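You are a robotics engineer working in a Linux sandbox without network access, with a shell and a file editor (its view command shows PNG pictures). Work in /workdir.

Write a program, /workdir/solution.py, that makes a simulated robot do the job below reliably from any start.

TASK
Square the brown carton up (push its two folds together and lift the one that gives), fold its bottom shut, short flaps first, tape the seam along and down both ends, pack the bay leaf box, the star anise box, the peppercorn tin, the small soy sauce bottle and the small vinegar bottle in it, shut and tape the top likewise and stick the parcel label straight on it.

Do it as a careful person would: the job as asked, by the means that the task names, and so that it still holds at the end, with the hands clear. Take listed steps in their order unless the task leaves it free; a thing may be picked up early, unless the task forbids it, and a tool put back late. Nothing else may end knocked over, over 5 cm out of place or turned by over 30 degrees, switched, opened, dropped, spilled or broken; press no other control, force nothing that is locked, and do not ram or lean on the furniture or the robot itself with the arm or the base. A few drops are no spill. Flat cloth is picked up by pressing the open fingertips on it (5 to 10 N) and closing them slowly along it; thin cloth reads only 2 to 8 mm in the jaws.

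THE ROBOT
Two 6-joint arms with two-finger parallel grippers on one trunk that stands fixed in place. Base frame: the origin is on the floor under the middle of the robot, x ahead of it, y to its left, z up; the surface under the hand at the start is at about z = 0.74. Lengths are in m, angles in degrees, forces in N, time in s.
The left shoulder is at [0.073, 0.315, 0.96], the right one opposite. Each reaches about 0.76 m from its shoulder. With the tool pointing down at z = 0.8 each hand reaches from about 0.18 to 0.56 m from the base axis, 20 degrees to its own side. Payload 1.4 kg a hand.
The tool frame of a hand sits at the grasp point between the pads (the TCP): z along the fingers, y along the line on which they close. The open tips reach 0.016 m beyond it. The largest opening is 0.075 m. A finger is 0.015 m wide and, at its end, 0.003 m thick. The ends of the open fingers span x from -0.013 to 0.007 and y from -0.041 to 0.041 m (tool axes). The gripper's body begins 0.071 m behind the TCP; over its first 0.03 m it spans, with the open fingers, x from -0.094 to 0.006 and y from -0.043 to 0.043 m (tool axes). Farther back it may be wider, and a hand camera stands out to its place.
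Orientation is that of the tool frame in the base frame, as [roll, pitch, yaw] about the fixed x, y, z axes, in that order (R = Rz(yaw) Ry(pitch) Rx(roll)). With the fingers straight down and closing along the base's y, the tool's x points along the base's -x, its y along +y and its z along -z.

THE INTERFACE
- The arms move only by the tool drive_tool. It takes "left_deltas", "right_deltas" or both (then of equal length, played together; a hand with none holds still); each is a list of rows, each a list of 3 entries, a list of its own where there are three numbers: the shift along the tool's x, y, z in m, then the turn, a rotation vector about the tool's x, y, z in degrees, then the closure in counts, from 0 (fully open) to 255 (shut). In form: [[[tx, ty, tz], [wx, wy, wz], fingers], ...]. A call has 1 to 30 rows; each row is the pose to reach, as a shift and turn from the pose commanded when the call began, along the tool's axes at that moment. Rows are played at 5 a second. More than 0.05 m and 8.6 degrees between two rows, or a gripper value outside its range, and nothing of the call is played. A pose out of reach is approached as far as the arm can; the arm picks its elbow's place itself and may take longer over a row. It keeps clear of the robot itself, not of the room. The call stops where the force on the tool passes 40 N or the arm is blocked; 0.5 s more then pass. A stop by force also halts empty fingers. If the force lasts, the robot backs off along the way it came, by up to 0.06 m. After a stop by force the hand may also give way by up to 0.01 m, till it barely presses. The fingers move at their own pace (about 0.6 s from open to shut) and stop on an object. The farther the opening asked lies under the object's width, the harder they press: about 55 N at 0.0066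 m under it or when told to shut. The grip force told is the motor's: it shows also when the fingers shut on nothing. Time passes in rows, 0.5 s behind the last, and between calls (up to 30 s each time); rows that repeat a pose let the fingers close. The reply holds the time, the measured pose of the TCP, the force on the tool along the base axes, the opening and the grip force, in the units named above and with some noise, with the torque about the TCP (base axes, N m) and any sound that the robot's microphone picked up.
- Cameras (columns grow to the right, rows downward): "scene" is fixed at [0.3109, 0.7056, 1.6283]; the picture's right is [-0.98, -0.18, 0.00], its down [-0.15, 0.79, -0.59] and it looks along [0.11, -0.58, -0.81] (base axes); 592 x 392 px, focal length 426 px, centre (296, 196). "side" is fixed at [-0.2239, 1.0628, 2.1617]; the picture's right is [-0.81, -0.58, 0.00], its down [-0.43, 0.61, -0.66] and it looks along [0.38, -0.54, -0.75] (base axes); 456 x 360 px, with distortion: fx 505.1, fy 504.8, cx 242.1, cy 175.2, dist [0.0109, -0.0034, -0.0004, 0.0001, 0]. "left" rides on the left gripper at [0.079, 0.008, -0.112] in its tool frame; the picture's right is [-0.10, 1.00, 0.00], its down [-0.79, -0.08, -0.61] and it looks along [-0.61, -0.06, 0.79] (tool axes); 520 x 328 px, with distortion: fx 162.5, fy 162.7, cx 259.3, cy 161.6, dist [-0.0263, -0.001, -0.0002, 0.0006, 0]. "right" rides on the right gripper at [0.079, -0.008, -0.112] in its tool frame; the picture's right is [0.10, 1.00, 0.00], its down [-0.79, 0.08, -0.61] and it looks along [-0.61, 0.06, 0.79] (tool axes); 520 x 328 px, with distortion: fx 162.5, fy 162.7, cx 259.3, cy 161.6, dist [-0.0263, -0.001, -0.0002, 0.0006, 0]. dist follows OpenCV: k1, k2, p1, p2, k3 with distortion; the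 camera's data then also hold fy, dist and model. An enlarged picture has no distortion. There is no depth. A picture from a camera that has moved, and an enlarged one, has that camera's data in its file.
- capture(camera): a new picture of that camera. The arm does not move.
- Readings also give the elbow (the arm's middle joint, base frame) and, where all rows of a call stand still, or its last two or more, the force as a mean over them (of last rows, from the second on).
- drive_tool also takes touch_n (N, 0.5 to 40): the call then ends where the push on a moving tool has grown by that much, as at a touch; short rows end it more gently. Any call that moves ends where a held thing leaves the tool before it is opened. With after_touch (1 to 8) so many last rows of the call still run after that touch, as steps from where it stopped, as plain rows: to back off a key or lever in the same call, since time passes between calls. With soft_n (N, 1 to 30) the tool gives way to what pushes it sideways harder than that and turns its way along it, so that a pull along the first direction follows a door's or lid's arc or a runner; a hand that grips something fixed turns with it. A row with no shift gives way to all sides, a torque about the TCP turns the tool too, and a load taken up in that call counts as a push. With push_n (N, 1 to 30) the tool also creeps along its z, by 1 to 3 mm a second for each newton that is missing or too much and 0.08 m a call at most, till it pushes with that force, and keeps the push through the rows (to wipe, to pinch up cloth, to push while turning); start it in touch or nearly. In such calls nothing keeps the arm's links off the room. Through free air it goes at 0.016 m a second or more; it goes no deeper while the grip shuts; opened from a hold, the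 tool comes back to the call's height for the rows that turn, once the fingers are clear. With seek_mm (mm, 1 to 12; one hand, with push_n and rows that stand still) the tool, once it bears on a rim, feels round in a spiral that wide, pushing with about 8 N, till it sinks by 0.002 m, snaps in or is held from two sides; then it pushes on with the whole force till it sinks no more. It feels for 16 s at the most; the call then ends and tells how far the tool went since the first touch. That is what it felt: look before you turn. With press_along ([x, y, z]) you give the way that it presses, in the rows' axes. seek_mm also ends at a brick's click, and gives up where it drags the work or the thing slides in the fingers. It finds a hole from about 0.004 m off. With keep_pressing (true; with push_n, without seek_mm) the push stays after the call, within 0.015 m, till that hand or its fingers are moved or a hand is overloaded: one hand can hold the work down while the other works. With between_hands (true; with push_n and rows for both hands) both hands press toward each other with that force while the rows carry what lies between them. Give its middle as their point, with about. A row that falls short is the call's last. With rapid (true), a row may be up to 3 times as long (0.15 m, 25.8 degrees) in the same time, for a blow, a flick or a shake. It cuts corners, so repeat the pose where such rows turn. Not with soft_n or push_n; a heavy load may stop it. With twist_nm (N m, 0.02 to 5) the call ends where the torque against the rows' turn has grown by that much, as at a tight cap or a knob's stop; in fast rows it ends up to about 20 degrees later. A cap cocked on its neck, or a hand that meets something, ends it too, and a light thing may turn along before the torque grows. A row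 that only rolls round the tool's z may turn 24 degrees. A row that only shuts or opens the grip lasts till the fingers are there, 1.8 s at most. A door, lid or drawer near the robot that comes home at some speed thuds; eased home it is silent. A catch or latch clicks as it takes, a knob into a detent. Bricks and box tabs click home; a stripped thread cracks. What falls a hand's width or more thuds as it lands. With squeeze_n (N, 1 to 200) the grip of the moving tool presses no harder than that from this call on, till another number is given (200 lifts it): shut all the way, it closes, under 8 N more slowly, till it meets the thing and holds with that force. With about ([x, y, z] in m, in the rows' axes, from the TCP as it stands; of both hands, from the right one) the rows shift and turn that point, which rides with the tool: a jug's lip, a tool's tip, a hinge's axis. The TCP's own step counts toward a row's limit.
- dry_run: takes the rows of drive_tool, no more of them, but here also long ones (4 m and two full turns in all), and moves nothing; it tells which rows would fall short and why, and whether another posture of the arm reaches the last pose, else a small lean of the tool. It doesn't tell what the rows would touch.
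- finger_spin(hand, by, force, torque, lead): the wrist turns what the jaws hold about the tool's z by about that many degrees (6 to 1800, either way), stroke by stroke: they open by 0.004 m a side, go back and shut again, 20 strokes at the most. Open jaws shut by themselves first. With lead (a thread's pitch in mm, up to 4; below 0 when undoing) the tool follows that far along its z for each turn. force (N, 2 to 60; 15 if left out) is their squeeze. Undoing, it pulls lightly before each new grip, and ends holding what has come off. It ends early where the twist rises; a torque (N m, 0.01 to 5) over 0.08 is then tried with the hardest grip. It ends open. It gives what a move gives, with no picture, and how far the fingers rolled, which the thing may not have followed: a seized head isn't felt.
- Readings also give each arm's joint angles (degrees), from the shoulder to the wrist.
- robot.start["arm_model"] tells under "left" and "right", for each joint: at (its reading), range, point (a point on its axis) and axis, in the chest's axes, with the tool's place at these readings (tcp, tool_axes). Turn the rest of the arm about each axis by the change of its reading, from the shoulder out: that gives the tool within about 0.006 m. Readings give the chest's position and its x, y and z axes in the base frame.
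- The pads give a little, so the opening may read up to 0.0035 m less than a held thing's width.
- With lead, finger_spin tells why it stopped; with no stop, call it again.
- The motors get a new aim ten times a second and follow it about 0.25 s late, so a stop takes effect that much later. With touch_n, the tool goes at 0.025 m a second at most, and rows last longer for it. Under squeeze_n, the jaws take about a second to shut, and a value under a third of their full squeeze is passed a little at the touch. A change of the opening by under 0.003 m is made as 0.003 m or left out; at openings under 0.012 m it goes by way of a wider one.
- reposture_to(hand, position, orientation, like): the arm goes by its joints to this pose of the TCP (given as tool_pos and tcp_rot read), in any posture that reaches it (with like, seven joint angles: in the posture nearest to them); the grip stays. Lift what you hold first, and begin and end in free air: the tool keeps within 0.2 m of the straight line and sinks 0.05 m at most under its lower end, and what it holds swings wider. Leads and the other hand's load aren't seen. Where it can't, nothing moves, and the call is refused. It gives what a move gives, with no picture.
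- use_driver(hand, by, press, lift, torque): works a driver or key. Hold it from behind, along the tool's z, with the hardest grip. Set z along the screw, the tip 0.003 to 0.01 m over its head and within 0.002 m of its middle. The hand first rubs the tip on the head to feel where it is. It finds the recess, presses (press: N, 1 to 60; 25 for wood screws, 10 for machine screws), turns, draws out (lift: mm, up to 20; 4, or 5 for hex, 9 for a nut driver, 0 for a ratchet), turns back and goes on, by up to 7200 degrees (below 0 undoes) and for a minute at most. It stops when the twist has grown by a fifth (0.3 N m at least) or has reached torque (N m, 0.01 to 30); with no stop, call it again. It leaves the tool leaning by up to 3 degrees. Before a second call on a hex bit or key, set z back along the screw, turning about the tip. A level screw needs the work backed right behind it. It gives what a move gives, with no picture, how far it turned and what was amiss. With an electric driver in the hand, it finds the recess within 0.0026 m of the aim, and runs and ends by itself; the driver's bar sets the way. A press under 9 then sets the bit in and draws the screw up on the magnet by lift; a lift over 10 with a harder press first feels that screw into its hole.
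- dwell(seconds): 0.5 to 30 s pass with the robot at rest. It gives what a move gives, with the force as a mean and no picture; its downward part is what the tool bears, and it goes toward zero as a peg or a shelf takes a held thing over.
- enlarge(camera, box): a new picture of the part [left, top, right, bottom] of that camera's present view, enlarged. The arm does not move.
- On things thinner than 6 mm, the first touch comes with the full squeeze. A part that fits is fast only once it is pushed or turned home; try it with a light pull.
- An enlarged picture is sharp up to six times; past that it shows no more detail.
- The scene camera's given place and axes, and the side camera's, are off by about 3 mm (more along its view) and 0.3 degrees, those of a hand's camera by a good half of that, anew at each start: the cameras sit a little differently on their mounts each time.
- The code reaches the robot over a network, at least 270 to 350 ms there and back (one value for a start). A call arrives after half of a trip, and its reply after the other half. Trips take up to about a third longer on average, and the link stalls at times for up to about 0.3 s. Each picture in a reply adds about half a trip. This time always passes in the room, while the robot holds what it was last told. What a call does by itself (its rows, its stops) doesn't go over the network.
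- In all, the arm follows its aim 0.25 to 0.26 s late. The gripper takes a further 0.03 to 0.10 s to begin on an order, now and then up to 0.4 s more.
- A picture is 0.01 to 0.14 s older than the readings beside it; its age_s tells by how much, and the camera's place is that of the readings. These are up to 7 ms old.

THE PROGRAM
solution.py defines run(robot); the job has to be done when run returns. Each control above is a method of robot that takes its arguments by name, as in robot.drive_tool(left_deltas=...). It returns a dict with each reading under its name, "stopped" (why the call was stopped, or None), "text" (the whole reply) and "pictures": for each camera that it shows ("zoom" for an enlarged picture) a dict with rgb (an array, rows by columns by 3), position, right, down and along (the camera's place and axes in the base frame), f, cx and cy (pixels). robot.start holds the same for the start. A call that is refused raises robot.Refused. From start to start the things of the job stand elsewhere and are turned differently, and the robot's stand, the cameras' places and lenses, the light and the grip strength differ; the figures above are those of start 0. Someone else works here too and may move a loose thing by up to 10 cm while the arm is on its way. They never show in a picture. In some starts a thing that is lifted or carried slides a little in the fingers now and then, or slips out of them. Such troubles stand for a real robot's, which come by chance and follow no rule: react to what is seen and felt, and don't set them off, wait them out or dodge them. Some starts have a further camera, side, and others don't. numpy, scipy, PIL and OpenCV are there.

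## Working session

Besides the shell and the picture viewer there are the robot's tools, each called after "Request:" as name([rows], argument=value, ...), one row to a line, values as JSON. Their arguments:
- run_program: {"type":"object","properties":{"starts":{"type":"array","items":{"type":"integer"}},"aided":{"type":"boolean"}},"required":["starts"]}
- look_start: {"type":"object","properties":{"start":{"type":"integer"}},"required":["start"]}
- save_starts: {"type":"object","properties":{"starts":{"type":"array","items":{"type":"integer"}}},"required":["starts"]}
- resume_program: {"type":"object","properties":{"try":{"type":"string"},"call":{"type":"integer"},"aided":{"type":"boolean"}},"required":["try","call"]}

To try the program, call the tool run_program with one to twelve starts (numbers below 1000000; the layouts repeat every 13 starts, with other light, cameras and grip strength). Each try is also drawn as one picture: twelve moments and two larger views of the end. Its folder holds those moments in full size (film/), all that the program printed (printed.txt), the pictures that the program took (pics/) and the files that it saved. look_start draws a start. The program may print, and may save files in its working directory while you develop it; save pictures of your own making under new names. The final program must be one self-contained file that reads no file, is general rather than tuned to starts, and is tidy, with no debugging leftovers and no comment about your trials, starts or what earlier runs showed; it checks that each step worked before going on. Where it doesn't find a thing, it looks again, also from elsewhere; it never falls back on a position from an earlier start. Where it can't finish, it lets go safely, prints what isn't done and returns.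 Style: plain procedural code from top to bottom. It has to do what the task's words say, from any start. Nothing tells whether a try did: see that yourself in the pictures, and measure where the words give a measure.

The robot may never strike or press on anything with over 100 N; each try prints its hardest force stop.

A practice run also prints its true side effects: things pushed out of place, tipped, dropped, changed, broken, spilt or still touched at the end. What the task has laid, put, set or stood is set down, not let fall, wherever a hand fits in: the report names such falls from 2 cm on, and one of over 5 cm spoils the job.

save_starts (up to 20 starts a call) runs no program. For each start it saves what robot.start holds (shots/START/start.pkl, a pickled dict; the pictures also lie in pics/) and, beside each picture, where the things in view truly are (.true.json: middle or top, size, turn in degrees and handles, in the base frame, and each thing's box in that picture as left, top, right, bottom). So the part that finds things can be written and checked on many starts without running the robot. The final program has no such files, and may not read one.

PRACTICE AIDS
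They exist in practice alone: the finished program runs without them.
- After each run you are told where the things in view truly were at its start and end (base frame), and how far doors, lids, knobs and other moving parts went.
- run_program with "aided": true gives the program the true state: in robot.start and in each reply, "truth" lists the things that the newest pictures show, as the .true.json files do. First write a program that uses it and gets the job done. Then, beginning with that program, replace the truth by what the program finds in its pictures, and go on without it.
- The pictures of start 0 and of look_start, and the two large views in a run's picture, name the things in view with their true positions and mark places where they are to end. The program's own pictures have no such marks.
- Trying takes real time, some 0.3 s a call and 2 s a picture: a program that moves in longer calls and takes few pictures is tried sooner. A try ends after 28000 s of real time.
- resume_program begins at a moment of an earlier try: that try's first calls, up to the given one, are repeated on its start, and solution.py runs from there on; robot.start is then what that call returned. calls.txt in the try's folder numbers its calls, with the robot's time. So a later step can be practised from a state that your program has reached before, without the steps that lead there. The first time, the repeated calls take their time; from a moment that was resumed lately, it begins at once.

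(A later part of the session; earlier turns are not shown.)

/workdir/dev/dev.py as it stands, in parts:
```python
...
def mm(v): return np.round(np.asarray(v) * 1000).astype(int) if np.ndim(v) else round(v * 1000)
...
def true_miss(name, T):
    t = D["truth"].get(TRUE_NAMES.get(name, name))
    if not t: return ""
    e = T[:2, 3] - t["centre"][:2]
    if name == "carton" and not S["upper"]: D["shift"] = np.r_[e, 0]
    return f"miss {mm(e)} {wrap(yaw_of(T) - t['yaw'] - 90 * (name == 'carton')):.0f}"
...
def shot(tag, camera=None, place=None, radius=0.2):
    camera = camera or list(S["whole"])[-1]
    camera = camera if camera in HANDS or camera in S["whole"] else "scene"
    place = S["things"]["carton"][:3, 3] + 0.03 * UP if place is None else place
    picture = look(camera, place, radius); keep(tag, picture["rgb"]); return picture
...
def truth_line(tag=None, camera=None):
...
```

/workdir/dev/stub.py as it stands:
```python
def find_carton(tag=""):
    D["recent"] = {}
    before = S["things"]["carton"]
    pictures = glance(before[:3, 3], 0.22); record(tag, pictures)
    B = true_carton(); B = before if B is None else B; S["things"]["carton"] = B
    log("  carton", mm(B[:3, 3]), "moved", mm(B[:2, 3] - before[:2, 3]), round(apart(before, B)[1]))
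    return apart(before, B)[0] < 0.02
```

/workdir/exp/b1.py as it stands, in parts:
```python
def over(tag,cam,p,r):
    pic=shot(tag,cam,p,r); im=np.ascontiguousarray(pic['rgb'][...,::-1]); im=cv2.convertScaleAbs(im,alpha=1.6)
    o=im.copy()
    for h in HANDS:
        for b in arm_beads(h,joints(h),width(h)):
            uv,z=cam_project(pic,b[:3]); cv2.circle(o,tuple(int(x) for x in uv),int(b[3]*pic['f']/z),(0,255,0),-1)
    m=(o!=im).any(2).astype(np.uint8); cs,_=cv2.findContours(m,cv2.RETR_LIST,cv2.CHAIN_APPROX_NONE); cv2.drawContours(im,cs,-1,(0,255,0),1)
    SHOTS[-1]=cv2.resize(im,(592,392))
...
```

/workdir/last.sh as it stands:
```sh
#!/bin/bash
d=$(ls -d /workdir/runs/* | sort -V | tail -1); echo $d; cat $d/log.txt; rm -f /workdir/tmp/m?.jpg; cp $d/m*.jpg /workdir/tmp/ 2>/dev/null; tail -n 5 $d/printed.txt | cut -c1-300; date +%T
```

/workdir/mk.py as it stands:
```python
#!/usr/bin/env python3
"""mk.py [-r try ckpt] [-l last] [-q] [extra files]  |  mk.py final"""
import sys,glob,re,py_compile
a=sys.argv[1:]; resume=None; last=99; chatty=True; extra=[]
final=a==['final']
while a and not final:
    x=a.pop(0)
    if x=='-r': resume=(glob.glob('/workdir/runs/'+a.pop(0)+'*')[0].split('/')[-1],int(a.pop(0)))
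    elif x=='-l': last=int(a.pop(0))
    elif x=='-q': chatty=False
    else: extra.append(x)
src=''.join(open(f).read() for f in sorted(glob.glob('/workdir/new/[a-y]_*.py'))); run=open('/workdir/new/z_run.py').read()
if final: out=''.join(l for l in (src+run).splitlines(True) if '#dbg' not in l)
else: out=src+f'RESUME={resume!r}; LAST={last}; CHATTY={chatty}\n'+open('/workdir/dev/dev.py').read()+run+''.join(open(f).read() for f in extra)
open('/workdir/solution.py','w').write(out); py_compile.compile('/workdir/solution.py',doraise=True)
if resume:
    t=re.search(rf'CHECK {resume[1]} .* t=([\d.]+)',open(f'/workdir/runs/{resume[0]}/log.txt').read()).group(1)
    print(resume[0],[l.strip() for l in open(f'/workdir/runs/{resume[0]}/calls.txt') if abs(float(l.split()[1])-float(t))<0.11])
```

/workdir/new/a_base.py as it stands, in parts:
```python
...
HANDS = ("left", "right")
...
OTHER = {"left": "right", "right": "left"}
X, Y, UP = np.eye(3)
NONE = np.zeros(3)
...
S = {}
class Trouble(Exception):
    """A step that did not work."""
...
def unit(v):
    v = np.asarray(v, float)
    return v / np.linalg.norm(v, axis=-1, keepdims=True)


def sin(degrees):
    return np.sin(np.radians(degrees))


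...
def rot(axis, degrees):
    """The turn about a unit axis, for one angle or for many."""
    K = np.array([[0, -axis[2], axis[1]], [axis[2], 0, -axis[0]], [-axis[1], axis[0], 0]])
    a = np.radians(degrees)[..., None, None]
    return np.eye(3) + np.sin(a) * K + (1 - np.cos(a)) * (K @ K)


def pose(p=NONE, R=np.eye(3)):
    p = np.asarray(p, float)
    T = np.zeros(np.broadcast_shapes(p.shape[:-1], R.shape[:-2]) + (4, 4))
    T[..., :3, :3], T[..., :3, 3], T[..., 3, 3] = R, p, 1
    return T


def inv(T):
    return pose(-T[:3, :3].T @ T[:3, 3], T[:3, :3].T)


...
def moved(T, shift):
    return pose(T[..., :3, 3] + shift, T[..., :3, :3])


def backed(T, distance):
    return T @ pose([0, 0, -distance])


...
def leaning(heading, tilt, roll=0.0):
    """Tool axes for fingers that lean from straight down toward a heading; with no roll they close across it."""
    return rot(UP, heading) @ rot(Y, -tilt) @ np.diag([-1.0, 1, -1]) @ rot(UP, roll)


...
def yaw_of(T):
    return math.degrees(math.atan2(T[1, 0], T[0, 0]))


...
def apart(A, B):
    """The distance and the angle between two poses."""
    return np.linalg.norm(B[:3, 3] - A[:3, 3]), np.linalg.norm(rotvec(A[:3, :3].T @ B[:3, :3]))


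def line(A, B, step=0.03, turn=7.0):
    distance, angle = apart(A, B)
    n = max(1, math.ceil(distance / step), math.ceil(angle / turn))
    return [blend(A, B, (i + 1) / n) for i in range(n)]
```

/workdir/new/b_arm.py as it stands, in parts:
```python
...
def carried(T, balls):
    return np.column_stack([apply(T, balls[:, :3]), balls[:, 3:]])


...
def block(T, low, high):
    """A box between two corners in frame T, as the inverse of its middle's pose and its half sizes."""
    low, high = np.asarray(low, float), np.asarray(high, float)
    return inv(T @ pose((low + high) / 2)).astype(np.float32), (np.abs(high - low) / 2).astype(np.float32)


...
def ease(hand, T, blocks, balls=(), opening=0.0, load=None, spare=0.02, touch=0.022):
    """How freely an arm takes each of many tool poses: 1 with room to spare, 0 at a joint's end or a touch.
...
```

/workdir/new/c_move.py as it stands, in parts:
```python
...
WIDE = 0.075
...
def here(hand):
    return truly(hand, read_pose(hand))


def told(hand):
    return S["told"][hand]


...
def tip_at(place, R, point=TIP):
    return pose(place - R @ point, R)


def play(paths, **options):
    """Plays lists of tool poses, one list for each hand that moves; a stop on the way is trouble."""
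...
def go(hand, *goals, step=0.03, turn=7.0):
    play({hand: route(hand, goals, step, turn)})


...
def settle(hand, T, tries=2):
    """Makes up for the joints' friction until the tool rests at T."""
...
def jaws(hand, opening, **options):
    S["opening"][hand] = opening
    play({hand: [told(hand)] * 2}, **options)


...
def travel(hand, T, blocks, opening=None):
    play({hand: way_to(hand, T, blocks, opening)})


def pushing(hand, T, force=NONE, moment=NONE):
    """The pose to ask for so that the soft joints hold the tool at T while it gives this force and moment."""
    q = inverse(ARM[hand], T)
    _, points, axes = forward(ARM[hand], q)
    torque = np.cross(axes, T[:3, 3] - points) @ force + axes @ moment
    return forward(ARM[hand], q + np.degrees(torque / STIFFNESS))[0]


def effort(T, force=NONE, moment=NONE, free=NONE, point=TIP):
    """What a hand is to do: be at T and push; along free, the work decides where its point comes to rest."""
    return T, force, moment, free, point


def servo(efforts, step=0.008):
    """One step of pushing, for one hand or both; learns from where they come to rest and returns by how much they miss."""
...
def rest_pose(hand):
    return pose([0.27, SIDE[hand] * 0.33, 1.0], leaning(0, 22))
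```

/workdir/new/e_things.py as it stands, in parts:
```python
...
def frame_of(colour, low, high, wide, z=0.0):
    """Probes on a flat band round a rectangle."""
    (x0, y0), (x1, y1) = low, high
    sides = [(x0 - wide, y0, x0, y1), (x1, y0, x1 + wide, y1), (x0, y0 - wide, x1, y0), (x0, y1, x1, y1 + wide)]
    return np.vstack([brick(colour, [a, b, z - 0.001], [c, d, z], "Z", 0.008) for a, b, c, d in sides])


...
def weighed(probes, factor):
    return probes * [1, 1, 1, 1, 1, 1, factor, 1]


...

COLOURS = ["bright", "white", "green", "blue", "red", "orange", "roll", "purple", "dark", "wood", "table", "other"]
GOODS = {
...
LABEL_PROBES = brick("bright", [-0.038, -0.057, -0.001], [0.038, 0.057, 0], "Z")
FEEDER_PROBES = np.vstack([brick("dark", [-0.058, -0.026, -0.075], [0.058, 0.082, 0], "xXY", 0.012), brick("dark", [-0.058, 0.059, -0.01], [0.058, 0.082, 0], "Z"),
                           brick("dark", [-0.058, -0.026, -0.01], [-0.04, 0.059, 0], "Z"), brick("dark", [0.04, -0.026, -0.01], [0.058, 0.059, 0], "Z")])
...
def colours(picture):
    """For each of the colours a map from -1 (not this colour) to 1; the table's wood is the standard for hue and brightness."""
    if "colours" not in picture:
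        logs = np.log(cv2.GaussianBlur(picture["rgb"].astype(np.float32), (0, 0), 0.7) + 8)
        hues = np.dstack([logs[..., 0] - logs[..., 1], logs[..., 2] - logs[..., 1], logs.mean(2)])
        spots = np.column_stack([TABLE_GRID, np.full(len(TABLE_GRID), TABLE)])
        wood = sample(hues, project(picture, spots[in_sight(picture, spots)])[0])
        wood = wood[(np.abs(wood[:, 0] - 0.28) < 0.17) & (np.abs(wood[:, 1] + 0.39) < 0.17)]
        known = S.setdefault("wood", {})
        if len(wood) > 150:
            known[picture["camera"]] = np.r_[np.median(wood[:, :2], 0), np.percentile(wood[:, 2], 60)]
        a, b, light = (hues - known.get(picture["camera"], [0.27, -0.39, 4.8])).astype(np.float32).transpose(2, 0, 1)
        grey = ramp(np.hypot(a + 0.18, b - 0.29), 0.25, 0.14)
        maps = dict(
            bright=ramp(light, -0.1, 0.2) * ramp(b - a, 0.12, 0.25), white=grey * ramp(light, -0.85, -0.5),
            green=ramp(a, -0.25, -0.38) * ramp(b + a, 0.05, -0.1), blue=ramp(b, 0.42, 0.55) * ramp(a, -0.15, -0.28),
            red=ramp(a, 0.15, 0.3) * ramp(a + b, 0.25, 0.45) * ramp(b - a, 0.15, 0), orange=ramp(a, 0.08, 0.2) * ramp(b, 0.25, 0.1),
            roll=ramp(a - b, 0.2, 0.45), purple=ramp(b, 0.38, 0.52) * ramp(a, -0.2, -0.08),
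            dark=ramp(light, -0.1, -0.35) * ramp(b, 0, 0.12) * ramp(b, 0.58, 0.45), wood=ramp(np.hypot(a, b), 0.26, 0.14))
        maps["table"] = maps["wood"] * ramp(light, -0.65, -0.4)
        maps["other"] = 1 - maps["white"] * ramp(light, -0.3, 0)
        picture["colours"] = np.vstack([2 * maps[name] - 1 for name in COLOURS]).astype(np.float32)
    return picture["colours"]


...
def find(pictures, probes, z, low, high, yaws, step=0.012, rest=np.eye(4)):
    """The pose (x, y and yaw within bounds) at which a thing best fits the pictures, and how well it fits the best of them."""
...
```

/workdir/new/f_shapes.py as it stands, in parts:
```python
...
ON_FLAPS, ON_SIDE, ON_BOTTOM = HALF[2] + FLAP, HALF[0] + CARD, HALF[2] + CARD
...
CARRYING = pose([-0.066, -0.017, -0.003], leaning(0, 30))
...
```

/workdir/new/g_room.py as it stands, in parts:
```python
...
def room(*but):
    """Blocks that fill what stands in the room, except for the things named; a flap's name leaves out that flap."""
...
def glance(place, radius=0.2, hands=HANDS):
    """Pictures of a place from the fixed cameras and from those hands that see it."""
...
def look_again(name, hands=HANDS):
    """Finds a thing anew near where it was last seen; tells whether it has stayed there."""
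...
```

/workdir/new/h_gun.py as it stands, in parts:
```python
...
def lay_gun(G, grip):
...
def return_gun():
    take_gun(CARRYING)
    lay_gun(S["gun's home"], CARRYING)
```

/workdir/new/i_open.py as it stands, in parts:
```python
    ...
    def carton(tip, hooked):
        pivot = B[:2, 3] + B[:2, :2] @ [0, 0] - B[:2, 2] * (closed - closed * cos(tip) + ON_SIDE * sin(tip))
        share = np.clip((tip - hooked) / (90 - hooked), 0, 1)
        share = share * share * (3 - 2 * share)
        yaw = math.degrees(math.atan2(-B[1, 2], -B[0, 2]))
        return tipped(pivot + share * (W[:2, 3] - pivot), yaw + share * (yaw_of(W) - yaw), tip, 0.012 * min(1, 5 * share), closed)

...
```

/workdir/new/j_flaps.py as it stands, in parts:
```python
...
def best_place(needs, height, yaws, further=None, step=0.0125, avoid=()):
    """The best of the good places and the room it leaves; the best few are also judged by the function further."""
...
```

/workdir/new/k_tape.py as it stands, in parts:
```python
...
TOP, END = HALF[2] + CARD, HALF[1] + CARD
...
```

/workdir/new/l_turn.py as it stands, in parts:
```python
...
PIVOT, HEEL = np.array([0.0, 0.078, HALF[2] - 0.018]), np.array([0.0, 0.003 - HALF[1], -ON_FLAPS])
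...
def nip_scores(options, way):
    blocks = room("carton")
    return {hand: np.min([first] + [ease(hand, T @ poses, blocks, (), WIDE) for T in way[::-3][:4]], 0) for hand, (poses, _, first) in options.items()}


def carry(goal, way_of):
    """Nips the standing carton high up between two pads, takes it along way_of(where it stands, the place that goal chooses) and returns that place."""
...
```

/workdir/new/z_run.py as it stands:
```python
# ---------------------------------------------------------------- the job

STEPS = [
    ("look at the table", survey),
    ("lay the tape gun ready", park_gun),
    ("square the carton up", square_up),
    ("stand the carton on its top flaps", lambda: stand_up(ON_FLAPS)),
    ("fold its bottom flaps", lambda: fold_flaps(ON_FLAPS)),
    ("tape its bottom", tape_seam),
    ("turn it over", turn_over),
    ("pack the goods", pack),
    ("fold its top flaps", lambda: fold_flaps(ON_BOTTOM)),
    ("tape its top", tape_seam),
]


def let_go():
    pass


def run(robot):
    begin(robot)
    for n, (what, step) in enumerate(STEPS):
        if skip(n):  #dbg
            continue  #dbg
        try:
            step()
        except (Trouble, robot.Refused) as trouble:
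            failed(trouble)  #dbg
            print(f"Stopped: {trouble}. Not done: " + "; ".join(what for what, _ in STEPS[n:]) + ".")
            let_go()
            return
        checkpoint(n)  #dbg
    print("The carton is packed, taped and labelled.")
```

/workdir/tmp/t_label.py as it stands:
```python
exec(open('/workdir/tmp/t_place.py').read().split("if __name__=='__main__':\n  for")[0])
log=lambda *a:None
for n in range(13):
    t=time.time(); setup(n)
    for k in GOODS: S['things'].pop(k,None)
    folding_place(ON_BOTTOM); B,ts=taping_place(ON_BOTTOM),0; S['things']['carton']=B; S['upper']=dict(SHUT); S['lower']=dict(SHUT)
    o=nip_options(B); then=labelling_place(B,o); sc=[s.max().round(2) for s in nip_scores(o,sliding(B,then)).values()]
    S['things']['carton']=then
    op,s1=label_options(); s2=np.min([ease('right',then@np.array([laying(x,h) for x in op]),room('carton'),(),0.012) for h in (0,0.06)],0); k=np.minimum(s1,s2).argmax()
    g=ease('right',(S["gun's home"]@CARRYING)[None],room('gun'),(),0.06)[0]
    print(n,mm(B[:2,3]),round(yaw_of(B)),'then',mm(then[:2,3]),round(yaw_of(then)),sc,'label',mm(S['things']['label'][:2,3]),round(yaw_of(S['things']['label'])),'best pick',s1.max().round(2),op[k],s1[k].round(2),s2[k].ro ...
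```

View /workdir/tmp/a.jpg

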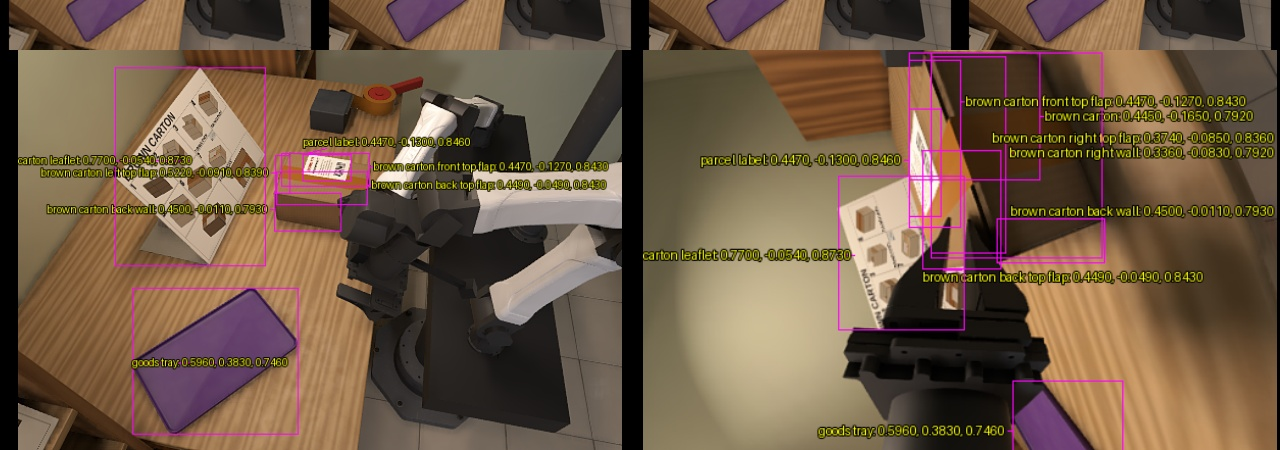

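```bash
cd /workdir
cat > new/n_label.py <<'E'


# ---------------------------------------------------------------- the label

LABEL_SPOT = pose([-0.038, 0, TOP], rot(UP, 180))
LABEL_BALLS = np.array([[x, y, -0.02 - y / 3, 0.02] for x in (-0.025, 0.025) for y in (-0.03, 0, 0.03)])
RUBS = np.array([tip_at(NONE, leaning(way, tilt, roll)) for way in (90, -90) for tilt in (10, 20, 30, 40) for roll in (90, -90)])


def label_grip(skew, flip, tilt):
    """The tool's pose, in the label's frame, for pinching its free end."""
    return tip_at([0.025 * sin(skew), -0.045 - 0.004 * sin(skew) ** 2, 0], leaning(90 + skew, 90 - tilt, 90 * flip))


def label_options():
    """Ways to pinch the label on its feeder, as (skew, flip, tilt), with the room for each."""
    options = np.array([(skew, flip, tilt) for skew in range(-90, 91, 15) for flip in (1, -1) for tilt in (8, 16, 24, 32, 40)])
    T = S["things"]["label"] @ np.array([label_grip(*option) for option in options])
    return options, np.min([ease("right", one, room("label"), (), 0.03) for one in (T, backed(T, 0.05), moved(T, 0.06 * UP))], 0)


def laying(option, height=0.0):
    return moved(LABEL_SPOT @ label_grip(*option[:2], 26), (height + 0.004) * UP)


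def label_flaws(options):
    return np.abs(options[:, 0]) / 500 + np.maximum(options[:, 2] - 20, 0) / 100


def sliding(B, then):
    return [B @ pose(PIVOT)] + line(B @ pose(PIVOT), then @ pose(PIVOT), 0.02, 5.0)


def labelling_place(B, nip_choice):
    """A place off the gun's home where the right hand can lay the label on the carton."""
    options, score = label_options()
    score = np.minimum(score, 0.7) - label_flaws(options)
    options = options[score > score.max() - 0.08]
    needs = [("right", np.array([laying(option, height) for option in options]), 0.012, None) for height in (0, 0.07)]
    needs += [(hand, pose(PIVOT) @ nip_choice[hand][0], WIDE, None) for hand in HANDS]

    def further(then):
        return min(*[score.max() for score in nip_scores(nip_choice, sliding(B, then)).values()], 0.75) - np.dot(apart(B, then), [0.25, 0.0008])

    return best_place(needs, ON_BOTTOM, np.arange(40, 141, 10), further, 0.025, [block(S["gun's home"], [-0.19, -0.08, -0.03], [0.16, 0.07, 0.1])])[0]


def shift_carton():
    find_carton("shift")
    S["things"]["carton"] = carry(labelling_place, sliding)
    log("  shifted", truth_line("shifted"))  #dbg
    for hand in HANDS:
        travel(hand, rest_pose(hand), room())


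def label_on(T):
    """The label's pose if it lies flat near the pose T, else None."""
    found, score = find(glance(T[:3, 3], 0.12), LABEL_PROBES_ON_CARTON, T[2, 3], T[:2, 3] - 0.04, T[:2, 3] + 0.04, yaw_of(T) + np.arange(-24, 25, 6), 0.008)
    log("  label on", mm((inv(T) @ found)[:2, 3]), round(yaw_of(inv(T) @ found), 1), round(score, 2), true_miss("label", found))  #dbg
    return found if score > 0.25 else None


def take_label():
    """Pinches the label's free end and peels it off the feeder; returns how it is pinched."""
    for _ in range(5):
        options, score = label_options()
        for height in (0, 0.07):
            score = np.minimum(score, ease("right", S["things"]["carton"] @ np.array([laying(option, height) for option in options]), room("carton"), (), 0.012))
        k = (np.minimum(score, 0.7) - label_flaws(options)).argmax()
        grip = label_grip(*options[k])
        log("  label grip", options[k], score[k].round(2))  #dbg
        travel("right", backed(S["things"]["label"] @ grip, 0.055), room(), 0.03)
        stayed = look_again("label", ["right"])
        L = S["things"]["feeder"] = S["things"]["label"]
        if not stayed:
            continue
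        go("right", backed(L @ grip, 0.035), step=0.012)
        settle("right", backed(L @ grip, 0.035), 3)
        go("right", told("right") @ pose([0, 0, 0.035]), step=0.01)
        settle("right", L @ grip, 3)
        jaws("right", 0.0, squeeze_n=40)
        go("right", *[moved(told("right"), up * UP - back * L[:3, 1]) for up, back in ((0.02, 0.008), (0.09, 0.02))], step=0.008)
        if label_on(L) is None:
            S["things"].pop("label")
            S["load"]["right"] = carried(inv(grip), LABEL_BALLS)
            return options[k]
        jaws("right", 0.03)
    raise Trouble("the label could not be taken")


def lay_label(option):
    """Lowers the label on its spot, shifts it there until it lies straight, and draws the fingers from under it."""
    for _ in range(4):
        travel("right", S["things"]["carton"] @ laying(option, 0.085), room())
        if find_carton("label"):
            break
    B = held = S["things"]["carton"]
    for height in (0.085, 0.06, 0.04, 0.025, 0.012, 0.004, 0.0):
        servo({"right": effort(B @ laying(option, height))})
    for _ in range(4):
        lies = label_on(B @ LABEL_SPOT)
        if lies is None:
            raise Trouble("the label is not on the carton")
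        distance, angle = apart(lies, B @ LABEL_SPOT)
        if distance < 0.005 and angle < 2.5:
            break
        held = B @ LABEL_SPOT @ inv(lies) @ held
        for height in (0.015, 0.015, 0.004, 0.0):
            servo({"right": effort(held @ laying(option, height))})
    jaws("right", 0.012)
    S["load"]["right"], T = None, told("right")
    out = -unit(T[:3, 2] * (X + Y))
    go("right", moved(T, 0.028 * out), moved(T, 0.045 * out + 0.045 * UP), step=0.006)


def rub_label():
    """Presses the label on in its middle and rubs it down all over."""
    L = S["things"]["carton"] @ LABEL_SPOT
    corners = [L @ pose([x, y, z]) @ RUBS for x in (-0.026, 0.026) for y in (-0.05, 0.05) for z in (0, 0.05)]
    score = np.array([np.min([ease(hand, T, room("carton")) for T in corners], 0) for hand in HANDS])
    h, k = np.unravel_index(score.argmax(), score.shape)
    hand, rub = HANDS[h], RUBS[k]
    log("  rub", hand, k, score[h, k].round(2))  #dbg
    travel(OTHER[hand], rest_pose(OTHER[hand]), room())
    travel(hand, L @ pose(0.045 * UP) @ rub, room(), 0.0)
    for above, force in ((0.02, 0), (0.008, 0), (0, 3), (0, 7)):
        servo({hand: effort(L @ pose(above * UP) @ rub, -force * UP, free=UP * (above == 0))})
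    ends = [(0, 0), (0, 0.047), (0, -0.047), (0.025, -0.047), (0.025, 0.047), (-0.025, 0.047), (-0.025, -0.047)]
    for a, b in zip(ends, ends[1:]):
        for T in line(pose([*a, 0]), pose([*b, 0]), 0.032):
            miss = servo({hand: effort(L @ T @ rub, -7 * UP, free=UP)})[hand]
        log("  rubbed", b, mm(miss @ L[:3, :3]))  #dbg
    go(hand, here(hand), moved(here(hand), 0.05 * UP), step=0.015)
    travel(hand, rest_pose(hand), room())


def stick_label():
    lay_label(take_label())
    rub_label()
    lies = label_on(S["things"]["carton"] @ LABEL_SPOT)
    shot("labelled", "scene", radius=0.14)  #dbg
    if lies is None or apart(lies, S["things"]["carton"] @ LABEL_SPOT)[1] > 8:
        raise Trouble("the label does not lie straight on the carton")
E
python - <<'E'
p='new/e_things.py'; s=open(p).read()
s=s.replace('''FEEDER_PROBES =''','''LABEL_PROBES_ON_CARTON = np.vstack([LABEL_PROBES, frame_of("dull", [-0.038, -0.057], [0.038, 0.057], 0.012)])
FEEDER_PROBES =''',1)
s=s.replace('"wood", "table", "other"]','"wood", "table", "other", "dull"]')
s=s.replace('''        picture["colours"] = np.vstack''','''        maps["dull"] = 1 - maps["bright"]
        picture["colours"] = np.vstack''')
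open(p,'w').write(s)
p='new/z_run.py'; s=open(p).read()
s=s.replace('''    ("tape its top", tape_seam),
''','''    ("tape its top", tape_seam),
    ("move it off the tape gun's place", shift_carton),
    ("stick the label on", stick_label),
    ("put the tape gun back", return_gun),
''')
open(p,'w').write(s)
p='new/h_gun.py'; s=open(p).read()
s=s.replace('''    lay_gun(S["gun's home"], CARRYING)
''','''    lay_gun(S["gun's home"], CARRYING)
    travel("right", rest_pose("right"), room())
''')
open(p,'w').write(s)
E
sed -i 's/np.array(\[laying(x,h) for x in op\])/np.array([laying(x,h) for x in op])/; s/k=np.minimum(s1,s2).argmax()/k=(np.minimum(np.minimum(s1,s2),0.7)-label_flaws(op)).argmax()/; s/sc=\[s.max().round(2) for/sc=[float(s.max().round(2)) for/' tmp/t_label.py; python tmp/t_label.py; ./mk.py -r 085 9 dev/stub.py
```

```text
0 [ 490 -160] 45 then [490 -60] 110 [0.84, 0.75] label [ 461 -459] -94 best pick 1.0 [-60  -1  16] 0.74 0.82 gun 0.96 t 4
1 [ 490 -160] 45 then [490 -35] 110 [0.84, 0.75] label [ 494 -410] -90 best pick 1.0 [-45  -1  16] 0.76 0.85 gun 0.96 t 4
2 [ 540 -160] 50 then [540 -10] 120 [0.86, 0.83] label [ 477 -403] -99 best pick 1.0 [-45  -1  16] 0.74 0.94 gun 1.0 t 4
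3 [ 540 -160] 45 then [440  90] 90 [0.67, 1.0] label [ 444 -310] -90 best pick 0.99 [30  1 32] 0.83 0.78 gun 0.94 t 3
4 [ 465 -135] 45 then [415 -35] 110 [0.69, 0.69] label [ 423 -459] -91 best pick 1.0 [-60  -1  16] 0.74 0.67 gun 0.66 t 3
5 [ 465 -160] 45 then [ 465 -110] 90 [0.94, 0.82] label [ 444 -510] -90 best pick 1.0 [ 0  1 32] 0.92 0.69 gun -2.28 t 4
6 [ 465 -160] 45 then [440 -35] 90 [0.82, 0.84] label [ 418 -510] -83 best pick 1.0 [30  1 32] 0.8 0.71 gun 0.84 t 3
7 [478  65] 45 then [465  65] 90 [0.69, 0.98] label [ 421 -468] -81 best pick 0.98 [30  1 32] 0.88 0.81 gun 0.19 t 3
8 [ 490 -135] 45 then [440  90] 80 [0.87, 0.99] label [ 389 -308] -101 best pick 0.86 [90  1 40] 0.47 1.0 gun 0.67 t 2
9 [ 515 -160] 45 then [ 515 -110] 80 [0.83, 0.95] label [ 496 -502] -97 best pick 1.0 [-30  -1  24] 0.75 0.82 gun 1.0 t 4
10 [ 478 -160] 45 then [440 -60] 80 [0.91, 0.94] label [ 445 -462] -86 best pick 1.0 [15  1 32] 0.91 0.66 gun 0.69 t 4
11 [ 465 -148] 45 then [465  15] 90 [0.84, 0.84] label [ 484 -368] -76 best pick 1.0 [15  1 32] 0.93 0.72 gun 0.98 t 6
12 [ 478 -135] 45 then [465 -85] 80 [0.92, 0.87] label [ 494 -460] -90 best pick 1.0 [15  1 32] 0.96 0.7 gun 0.92 t 5
085_start0 ['909 1668.0 s dwell']
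```

Request:
resume_program(try="085_start0", call=909, aided=true)

```text
start 0: the program ran to its end; ended at 1750 s after 54 calls; force stops 0; side effects: padala label is still touched; picture: runs/088_start0/film.png
truly, at the start (base frame, m): brown carton middle [0.419, 0.047, 0.742], turned -91.0 degrees; bay leaf box middle [0.67, 0.404, 0.76], turned 139.0 degrees; brown carton inside top [0.375, 0.048, 0.818], turned -91.0 degrees; star anise box middle [0.585, 0.306, 0.764], turned 139.0 degrees; peppercorn tin middle [0.497, 0.33, 0.772], turned 139.0 degrees; small soy sauce bottle middle [0.633, 0.49, 0.784], turned 139.0 degrees; small vinegar bottle middle [0.564, 0.41, 0.784], turned 139.0 degrees; parcel label middle [0.461, -0.459, 0.815], turned -94.0 degrees; label feeder middle [0.487, -0.461, 0.777], turned -94.0 degrees; red tape gun middle [0.469, -0.287, 0.769], turned -4.0 degrees; brown carton right bottom flap middle [0.33, -0.136, 0.744], turned to -0.0 degrees (shut 90.0, open 0.0); brown carton back bottom flap middle [0.327, -0.101, 0.751], turned to 0.0 degrees (shut 90.0, open 0.0); brown carton back wall middle [0.416, -0.103, 0.751], turned to 178.0 degrees (shut 90.0, open 0.0); brown carton back top flap middle [0.504, -0.105, 0.751], turned to 0.0 degrees (shut 90.0, open 0.0)
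truly, at the end (base frame, m): brown carton middle [0.483, -0.16, 0.792], turned 169.0 degrees; parcel label middle [0.361, -0.497, 0.801], turned -66.0 degrees; red tape gun middle [0.324, -0.592, 0.769], turned 37.0 degrees; label feeder middle [0.487, -0.461, 0.777], turned -94.0 degrees; goods tray middle [0.596, 0.383, 0.746], turned 139.0 degrees; brown carton front top flap middle [0.49, -0.122, 0.843], turned to 90.2 degrees (shut 90.0, open 0.0)
truly, parts that move: brown carton right bottom flap turns from 90 (shut) to 0 (open) degrees: -0 at the start, -0 to -0 on the way, -0 at the end; brown carton back bottom flap turns from 90 (shut) to 0 (open) degrees: 0 at the start, 0 to 0 on the way, 0 at the end; brown carton back wall turns from 90 (shut) to 0 (open) degrees: 178 at the start, 90.6 to 178 on the way, 90.6 at the end; brown carton back top flap turns from 90 (shut) to 0 (open) degrees: 0 at the start, 0 to 90.2 on the way, 90.2 at the end; brown carton right top flap turns from 90 (shut) to 0 (open) degrees: 94.7 at the start, 94.7 to 94.7 on the way, 94.7 at the end; brown carton right wall turns from 90 (shut) to 0 (open) degrees: 89.4 at the start, 89.4 to 89.4 on the way, 89.4 at the end; brown carton front top flap turns from 90 (shut) to 0 (open) degrees: 90.2 at the start, 90.2 to 90.2 on the way, 90.2 at the end; brown carton left wall turns from 90 (shut) to 0 (open) degrees: 89.4 at the start, 89.4 to 89.4 on the way, 89.4 at the end
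Stopped: the label is not to be seen. Not done: stick the label on; put the tape gun back.
```

```bash
cd /workdir && ./last.sh | cut -c1-250
```

```text
/workdir/runs/088_start0
carton [496 -157 794] moved [1 0] 0
place [0.49 -0.085] 80 score 0.7
nip room [np.float64(0.85), np.float64(0.91)]
carton [496 -157 794] moved [0 0] 0
nip [425 -84 826] 8 [-1 2 1] [12 3 1]
shifted c=[474 -160 792] y=259 t=90 lw=89 B: T:l90,r95,f90,b90
CHECK 10 move it off the tape gun's place t=1714.0 cpu=2
label grip [15 1 32] 0.71
seen label [0.452 -0.457 0.815] -93 0.87 miss [-9 2] 1
label on [60 -12] 43.1 0.41 miss [9 -64] 40
label grip [15 1 32] 0.71
seen label [0.411 -0.467 0.815] -84 0.56 miss [3 -1] 7
label grip [30 1 32] 0.74
seen label [0.378 -0.475 0.815] -119 0.15 miss [16 22] -53
seen label [0.372 -0.484 0.815] -126 0.17 miss [10 13] -60
FAILED the label is not to be seen [' File "solution.py", line 2145, in run', ' ~~~~^^', ' lay_label(take_label())', ' File "solution.py", line 1952, in take_label', ' File "solution.py", line 1057, in look_again']
last: ['left_joint angles: [-11.2, -25.2, 0.0, 119.6, 60.3, 83.0, -8.9]', 'right_joint angles: [-63.6, 39.2, 0.0, 100.9, 51.9, 34.4, -15.1]', "right joints allow a turn about the tool's z of: [140.0, -100.0]"]
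Stopped: the label is not to be seen. Not done: stick the label on; put the tape gun back.
23:07:42
```

```bash
cd /workdir && python - <<'E'
p='new/n_label.py'; s=open(p).read()
s=s.replace('''        if label_on(L) is None:
            S["things"].pop("label")
            S["load"]["right"] = carried(inv(grip), LABEL_BALLS)
            return options[k]
        jaws("right", 0.03)
''','''        S["load"]["right"] = carried(inv(grip), LABEL_BALLS)
        travel("right", S["things"]["carton"] @ laying(options[k], 0.085), room("label"))
        if label_on(L, 0.45) is None:
            S["things"].pop("label")
            return options[k]
        S["load"]["right"] = None
''')
s=s.replace('def label_on(T):','def label_on(T, least=0.25):').replace('score > 0.25 else None','score > least else None')
s=s.replace('''    for _ in range(4):
        travel("right", S["things"]["carton"] @ laying(option, 0.085), room())
        if find_carton("label"):
            break
''','''    if not find_carton("label"):
        travel("right", S["things"]["carton"] @ laying(option, 0.085), room())
''')
open(p,'w').write(s)
E
./mk.py -r 085 9 dev/stub.py
```

```text
085_start0 ['909 1668.0 s dwell']
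```

Request:
resume_program(try="085_start0", call=909, aided=true)

```text
start 0: the program ran to its end; ended at 1858 s after 113 calls; force stops 0; side effects: none; picture: runs/089_start0/film.png
truly, at the start (base frame, m): brown carton middle [0.419, 0.047, 0.742], turned -91.0 degrees; bay leaf box middle [0.67, 0.404, 0.76], turned 139.0 degrees; brown carton inside top [0.375, 0.048, 0.818], turned -91.0 degrees; star anise box middle [0.585, 0.306, 0.764], turned 139.0 degrees; peppercorn tin middle [0.497, 0.33, 0.772], turned 139.0 degrees; small soy sauce bottle middle [0.633, 0.49, 0.784], turned 139.0 degrees; small vinegar bottle middle [0.564, 0.41, 0.784], turned 139.0 degrees; parcel label middle [0.461, -0.459, 0.815], turned -94.0 degrees; label feeder middle [0.487, -0.461, 0.777], turned -94.0 degrees; red tape gun middle [0.469, -0.287, 0.769], turned -4.0 degrees; brown carton right bottom flap middle [0.33, -0.136, 0.744], turned to -0.0 degrees (shut 90.0, open 0.0); brown carton back bottom flap middle [0.327, -0.101, 0.751], turned to 0.0 degrees (shut 90.0, open 0.0); brown carton back wall middle [0.416, -0.103, 0.751], turned to 178.0 degrees (shut 90.0, open 0.0); brown carton back top flap middle [0.504, -0.105, 0.751], turned to 0.0 degrees (shut 90.0, open 0.0)
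truly, at the end (base frame, m): brown carton middle [0.465, -0.132, 0.792], turned 167.0 degrees; parcel label middle [0.47, -0.097, 0.845], turned -108.0 degrees; red tape gun middle [0.457, -0.286, 0.769], turned -3.0 degrees; label feeder middle [0.487, -0.461, 0.777], turned -94.0 degrees; brown carton front top flap middle [0.473, -0.095, 0.843], turned to 90.1 degrees (shut 90.0, open 0.0); brown carton right top flap middle [0.41, -0.04, 0.836], turned to 94.7 degrees (shut 90.0, open 0.0); brown carton right wall middle [0.373, -0.031, 0.792], turned to 89.4 degrees (shut 90.0, open 0.0); brown carton back top flap middle [0.49, -0.019, 0.843], turned to 90.1 degrees (shut 90.0, open 0.0); goods tray middle [0.596, 0.383, 0.746], turned 139.0 degrees; brown carton back wall middle [0.499, 0.018, 0.792], turned to 90.6 degrees (shut 90.0, open 0.0)
truly, parts that move: brown carton right bottom flap turns from 90 (shut) to 0 (open) degrees: -0 at the start, -0 to -0 on the way, -0 at the end; brown carton back bottom flap turns from 90 (shut) to 0 (open) degrees: 0 at the start, 0 to 90 on the way, 90 at the end; brown carton back wall turns from 90 (shut) to 0 (open) degrees: 178 at the start, 90.6 to 178 on the way, 90.6 at the end; brown carton back top flap turns from 90 (shut) to 0 (open) degrees: 0 at the start, 0 to 90.2 on the way, 90.1 at the end; brown carton right top flap turns from 90 (shut) to 0 (open) degrees: 94.7 at the start, 94.7 to 94.7 on the way, 94.7 at the end; brown carton right wall turns from 90 (shut) to 0 (open) degrees: 89.4 at the start, 89.4 to 89.4 on the way, 89.4 at the end; brown carton front top flap turns from 90 (shut) to 0 (open) degrees: 90.2 at the start, 90.1 to 90.2 on the way, 90.1 at the end; brown carton left wall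 turns from 90 (shut) to 0 (open) degrees: 89.4 at the start, 89.4 to 89.4 on the way, 89.4 at the end
The carton is packed, taped and labelled.
```

```bash
cd /workdir && ./last.sh | cut -c1-250
```

```text
/workdir/runs/089_start0
carton [496 -157 794] moved [1 0] 0
place [0.49 -0.085] 80 score 0.7
nip room [np.float64(0.85), np.float64(0.91)]
carton [496 -157 794] moved [0 0] 0
nip [425 -84 826] 8 [-1 1 0] [12 4 0]
shifted c=[473 -160 792] y=259 t=90 lw=89 B: T:l90,r95,f90,b90
CHECK 10 move it off the tape gun's place t=1714.5 cpu=2
label grip [15 1 32] 0.71
seen label [0.452 -0.457 0.815] -93 0.87 miss [-9 2] 1
label on [28 -24] -11.9 0.1 miss [-55 -359] -7
carton [488 -85 794] moved [-2 0] 1
label on [-2 2] 6.5 0.65 miss [-7 2] 4
label on [2 -4] -1.0 0.66 miss [-11 2] 4
rub right 5 1.0
rubbed (0, 0.047) [1 -4 -5]
rubbed (0, -0.047) [-1 5 -4]
rubbed (0.025, -0.047) [-17 -3 -3]
rubbed (0.025, 0.047) [10 -5 -5]
rubbed (-0.025, 0.047) [11 10 -4]
rubbed (-0.025, -0.047) [-12 1 -3]
label on [-26 -26] -7.3 0.9 miss [-10 6] -0
CHECK 11 stick the label on t=1823.9 cpu=8
seen gun [0.316 -0.583 0.769] 40 0.71 miss [-8 9] 3
gun grip [1 -2 3] [0.9 0.2 -0.2] 0.0219
CHECK 12 put the tape gun back t=1858.1 cpu=9
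The carton is packed, taped and labelled.
23:15:09
```

```bash
cd /workdir
python - <<'E'
p='new/n_label.py'; s=open(p).read()
a=s.index('def rub_label'); b=s.index('def stick_label')
s=s[:a]+'''def press_label():
    """Presses the label on with the fingertips, from its middle outward; rubbing would drag the carton."""
    L = S["things"]["carton"] @ LABEL_SPOT
    corners = [L @ pose([x, y, z]) @ DABS for x in (-0.026, 0.026) for y in (-0.05, 0.05) for z in (0, 0.05)]
    score = np.array([np.min([ease(hand, T, room("carton")) for T in corners], 0) for hand in HANDS])
    h, k = np.unravel_index(score.argmax(), score.shape)
    hand, dab = HANDS[h], DABS[k]
    log("  dab", hand, k, score[h, k].round(2))  #dbg
    travel(OTHER[hand], rest_pose(OTHER[hand]), room())
    travel(hand, L @ pose(0.045 * UP) @ dab, room(), 0.0)
    for x in (0, 0.026, -0.026):
        for y in (0, 0.016, 0.033, 0.049, -0.016, -0.033, -0.049):
            over, down = L @ pose([x, y, 0.01]) @ dab, L @ pose([x, y, 0]) @ dab
            servo({hand: effort(over)}, 0.02)
            play({hand: [moved(T, S["trim"][hand]) for T in [down] + [pushing(hand, down, -7 * UP)] * 3 + [over]]})
    go(hand, moved(told(hand), 0.04 * UP))
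    travel(hand, rest_pose(hand), room())


'''+s[b:]
s=s.replace('    rub_label()\n','    press_label()\n').replace('RUBS = np.array([tip_at(NONE, leaning(way, tilt, roll)) for way in (90, -90) for tilt in (10, 20, 30, 40)','DABS = np.array([tip_at(NONE, leaning(way, tilt, roll)) for way in (90, -90) for tilt in (10, 20, 30)')
s=s.replace('''    """The label's pose if it lies flat near the pose T, else None."""''','''    """The label's pose if the half away from its free end lies flat near the pose T, else None."""''').replace('LABEL_PROBES_ON_CARTON','HALF_LABEL_PROBES')
s=s.replace('if distance < 0.005 and angle < 2.5:','if distance < 0.006 and angle < 3.5:')
open(p,'w').write(s)
p='new/e_things.py'; s=open(p).read()
s=s.replace('LABEL_PROBES_ON_CARTON = np.vstack([LABEL_PROBES, frame_of("dull", [-0.038, -0.057], [0.038, 0.057], 0.012)])','''HALF_LABEL_PROBES = np.vstack([LABEL_PROBES, weighed(frame_of("dull", [-0.038, -0.057], [0.038, 0.057], 0.012), 2)])
HALF_LABEL_PROBES = HALF_LABEL_PROBES[HALF_LABEL_PROBES[:, 1] > 0]''')
open(p,'w').write(s)
E
cat > tmp/recs.py <<'E'
exec(open('/workdir/tmp/nl.py').read())
def recs(pat='*'):
    for f in sorted(glob.glob(f'/workdir/runs/{pat}/rec*.pkl')):
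        r=pickle.load(open(f,'rb')); r['name']=f.split('/')[3][:3]+'/'+f[-6:-4]; yield r
if __name__=='__main__':
    for r in recs(): print(r['name'],r['tag'],[p['camera'][:2] for p in r['pictures']],r['true'] is not None, {k[0]:int(v) for k,v in r['S']['upper'].items()}, end=' | ')
E
python tmp/recs.py | fold -w 4000 | tr -d "' "
```

```text
Traceback (most recent call last):
  File "/workdir/tmp/recs.py", line 6, in <module>
    for r in recs(): print(r['name'],r['tag'],[p['camera'][:2] for p in r['pictures']],r['true'] is not None, {k[0]:int(v) for k,v in r['S']['upper'].items()}, end=' | ')
                                                                                                                                      ^^^^^^^^^^^^^^^^^^^^^
AttributeError: 'NoneType' object has no attribute 'items'
```

```bash
cd /workdir && cat > tmp/recs.py <<'E'
exec(open('/workdir/tmp/nl.py').read())
def recs(pat='*'):
    for f in sorted(glob.glob(f'/workdir/runs/{pat}/rec*.pkl')):
        r=pickle.load(open(f,'rb')); r['name']=f.split('/')[3][:3]+'/'+f[-6:-4]
        if r['S']['upper'] and r.get('true') is not None: yield r
E
python - <<'E'
exec(open('/workdir/tmp/recs.py').read())
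for r in recs(): print(r['name'],r['tag'],''.join(p['camera'][:2] for p in r['pictures']),'/'.join(str(int(v)) for v in r['S']['upper'].values()), end=' | ')
E
```

```text
072/01  scsileri 0/0/0/0 | 073/01  scsileri 0/0/0/0 | 075/01 fold scsileri 0/0/0/0 | 075/02 pinch scsileri 0/0/0/0 | 075/03 pinch scsileri 90/0/0/0 | 075/04 pinch scsileri 90/90/46/0 | 075/05 pinch scsileri 90/90/46/0 | 075/06 pinch scsileri 90/90/46/0 | 075/07 pinch scsileri 90/90/46/0 | 075/08 pinch scsileri 90/90/46/0 | 076/01 fold scsileri 0/0/0/0 | 076/02 pinch scsileri 0/0/0/0 | 076/03 pinch scsileri 90/0/0/0 | 076/04 pinch scsileri 90/90/46/0 | 077/01 roof scsile 90/90/46/46 | 078/01 turn scsile 90/90/90/90 | 078/02 clasp scsileri 90/90/90/90 | 078/03 clasp scsileri 90/90/90/90 | 079/01 turn scsile 90/90/90/90 | 079/02 nip scsileri 90/90/90/90 | 080/01 turn scsile 90/90/90/90 | 080/02 nip scsileri 90/90/90/90 | 080/03 on end scsileri 0/0/0/0 | 082/01 turn scsile 90/90/90/90 | 082/02 nip scsileri 90/90/90/90 | 082/03 on end scsileri 0/0/0/0 | 082/04 pinch scsileri 0/0/0/0 | 082/05 pinch scsileri 0/0/0/0 | 083/01 turn scsile 90/90/90/90 | 083/02 nip scsileri 90/90/90/90 | 083/03 on end scsileri 0/0/0/0 | 083/04 pinch scsileri 0/0/0/0 | 083/05 pinch scsileri 0/0/0/0 | 084/01 pack scsiri 0/0/0/0 | 084/02 pack scsiri 0/0/0/0 | 084/03 pack scsileri 0/0/0/0 | 084/04 pack scsileri 0/0/0/0 | 084/05 pack scsiri 0/0/0/0 | 085/01 fold scsileri 0/0/0/0 | 085/02 pinch scsileri 0/0/0/0 | 085/03 pinch scsileri 90/0/0/0 | 085/04 pinch scsileri 90/90/46/0 | 085/05 roof scsile 90/90/46/46 | 087/01 shift scsile 90/90/90/90 | 087/02 nip scsileri 90/90/90/90 | 087/03  scsileri 90/90/90/90 | 088/01 shift scsile 90/90/90/90 | 088/02 nip scsileri 90/90/90/90 | 089/01 shift scsile 90/90/90/90 | 089/02 nip scsileri 90/90/90/90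 | 089/03 label scsileri 90/90/90/90 | 
```

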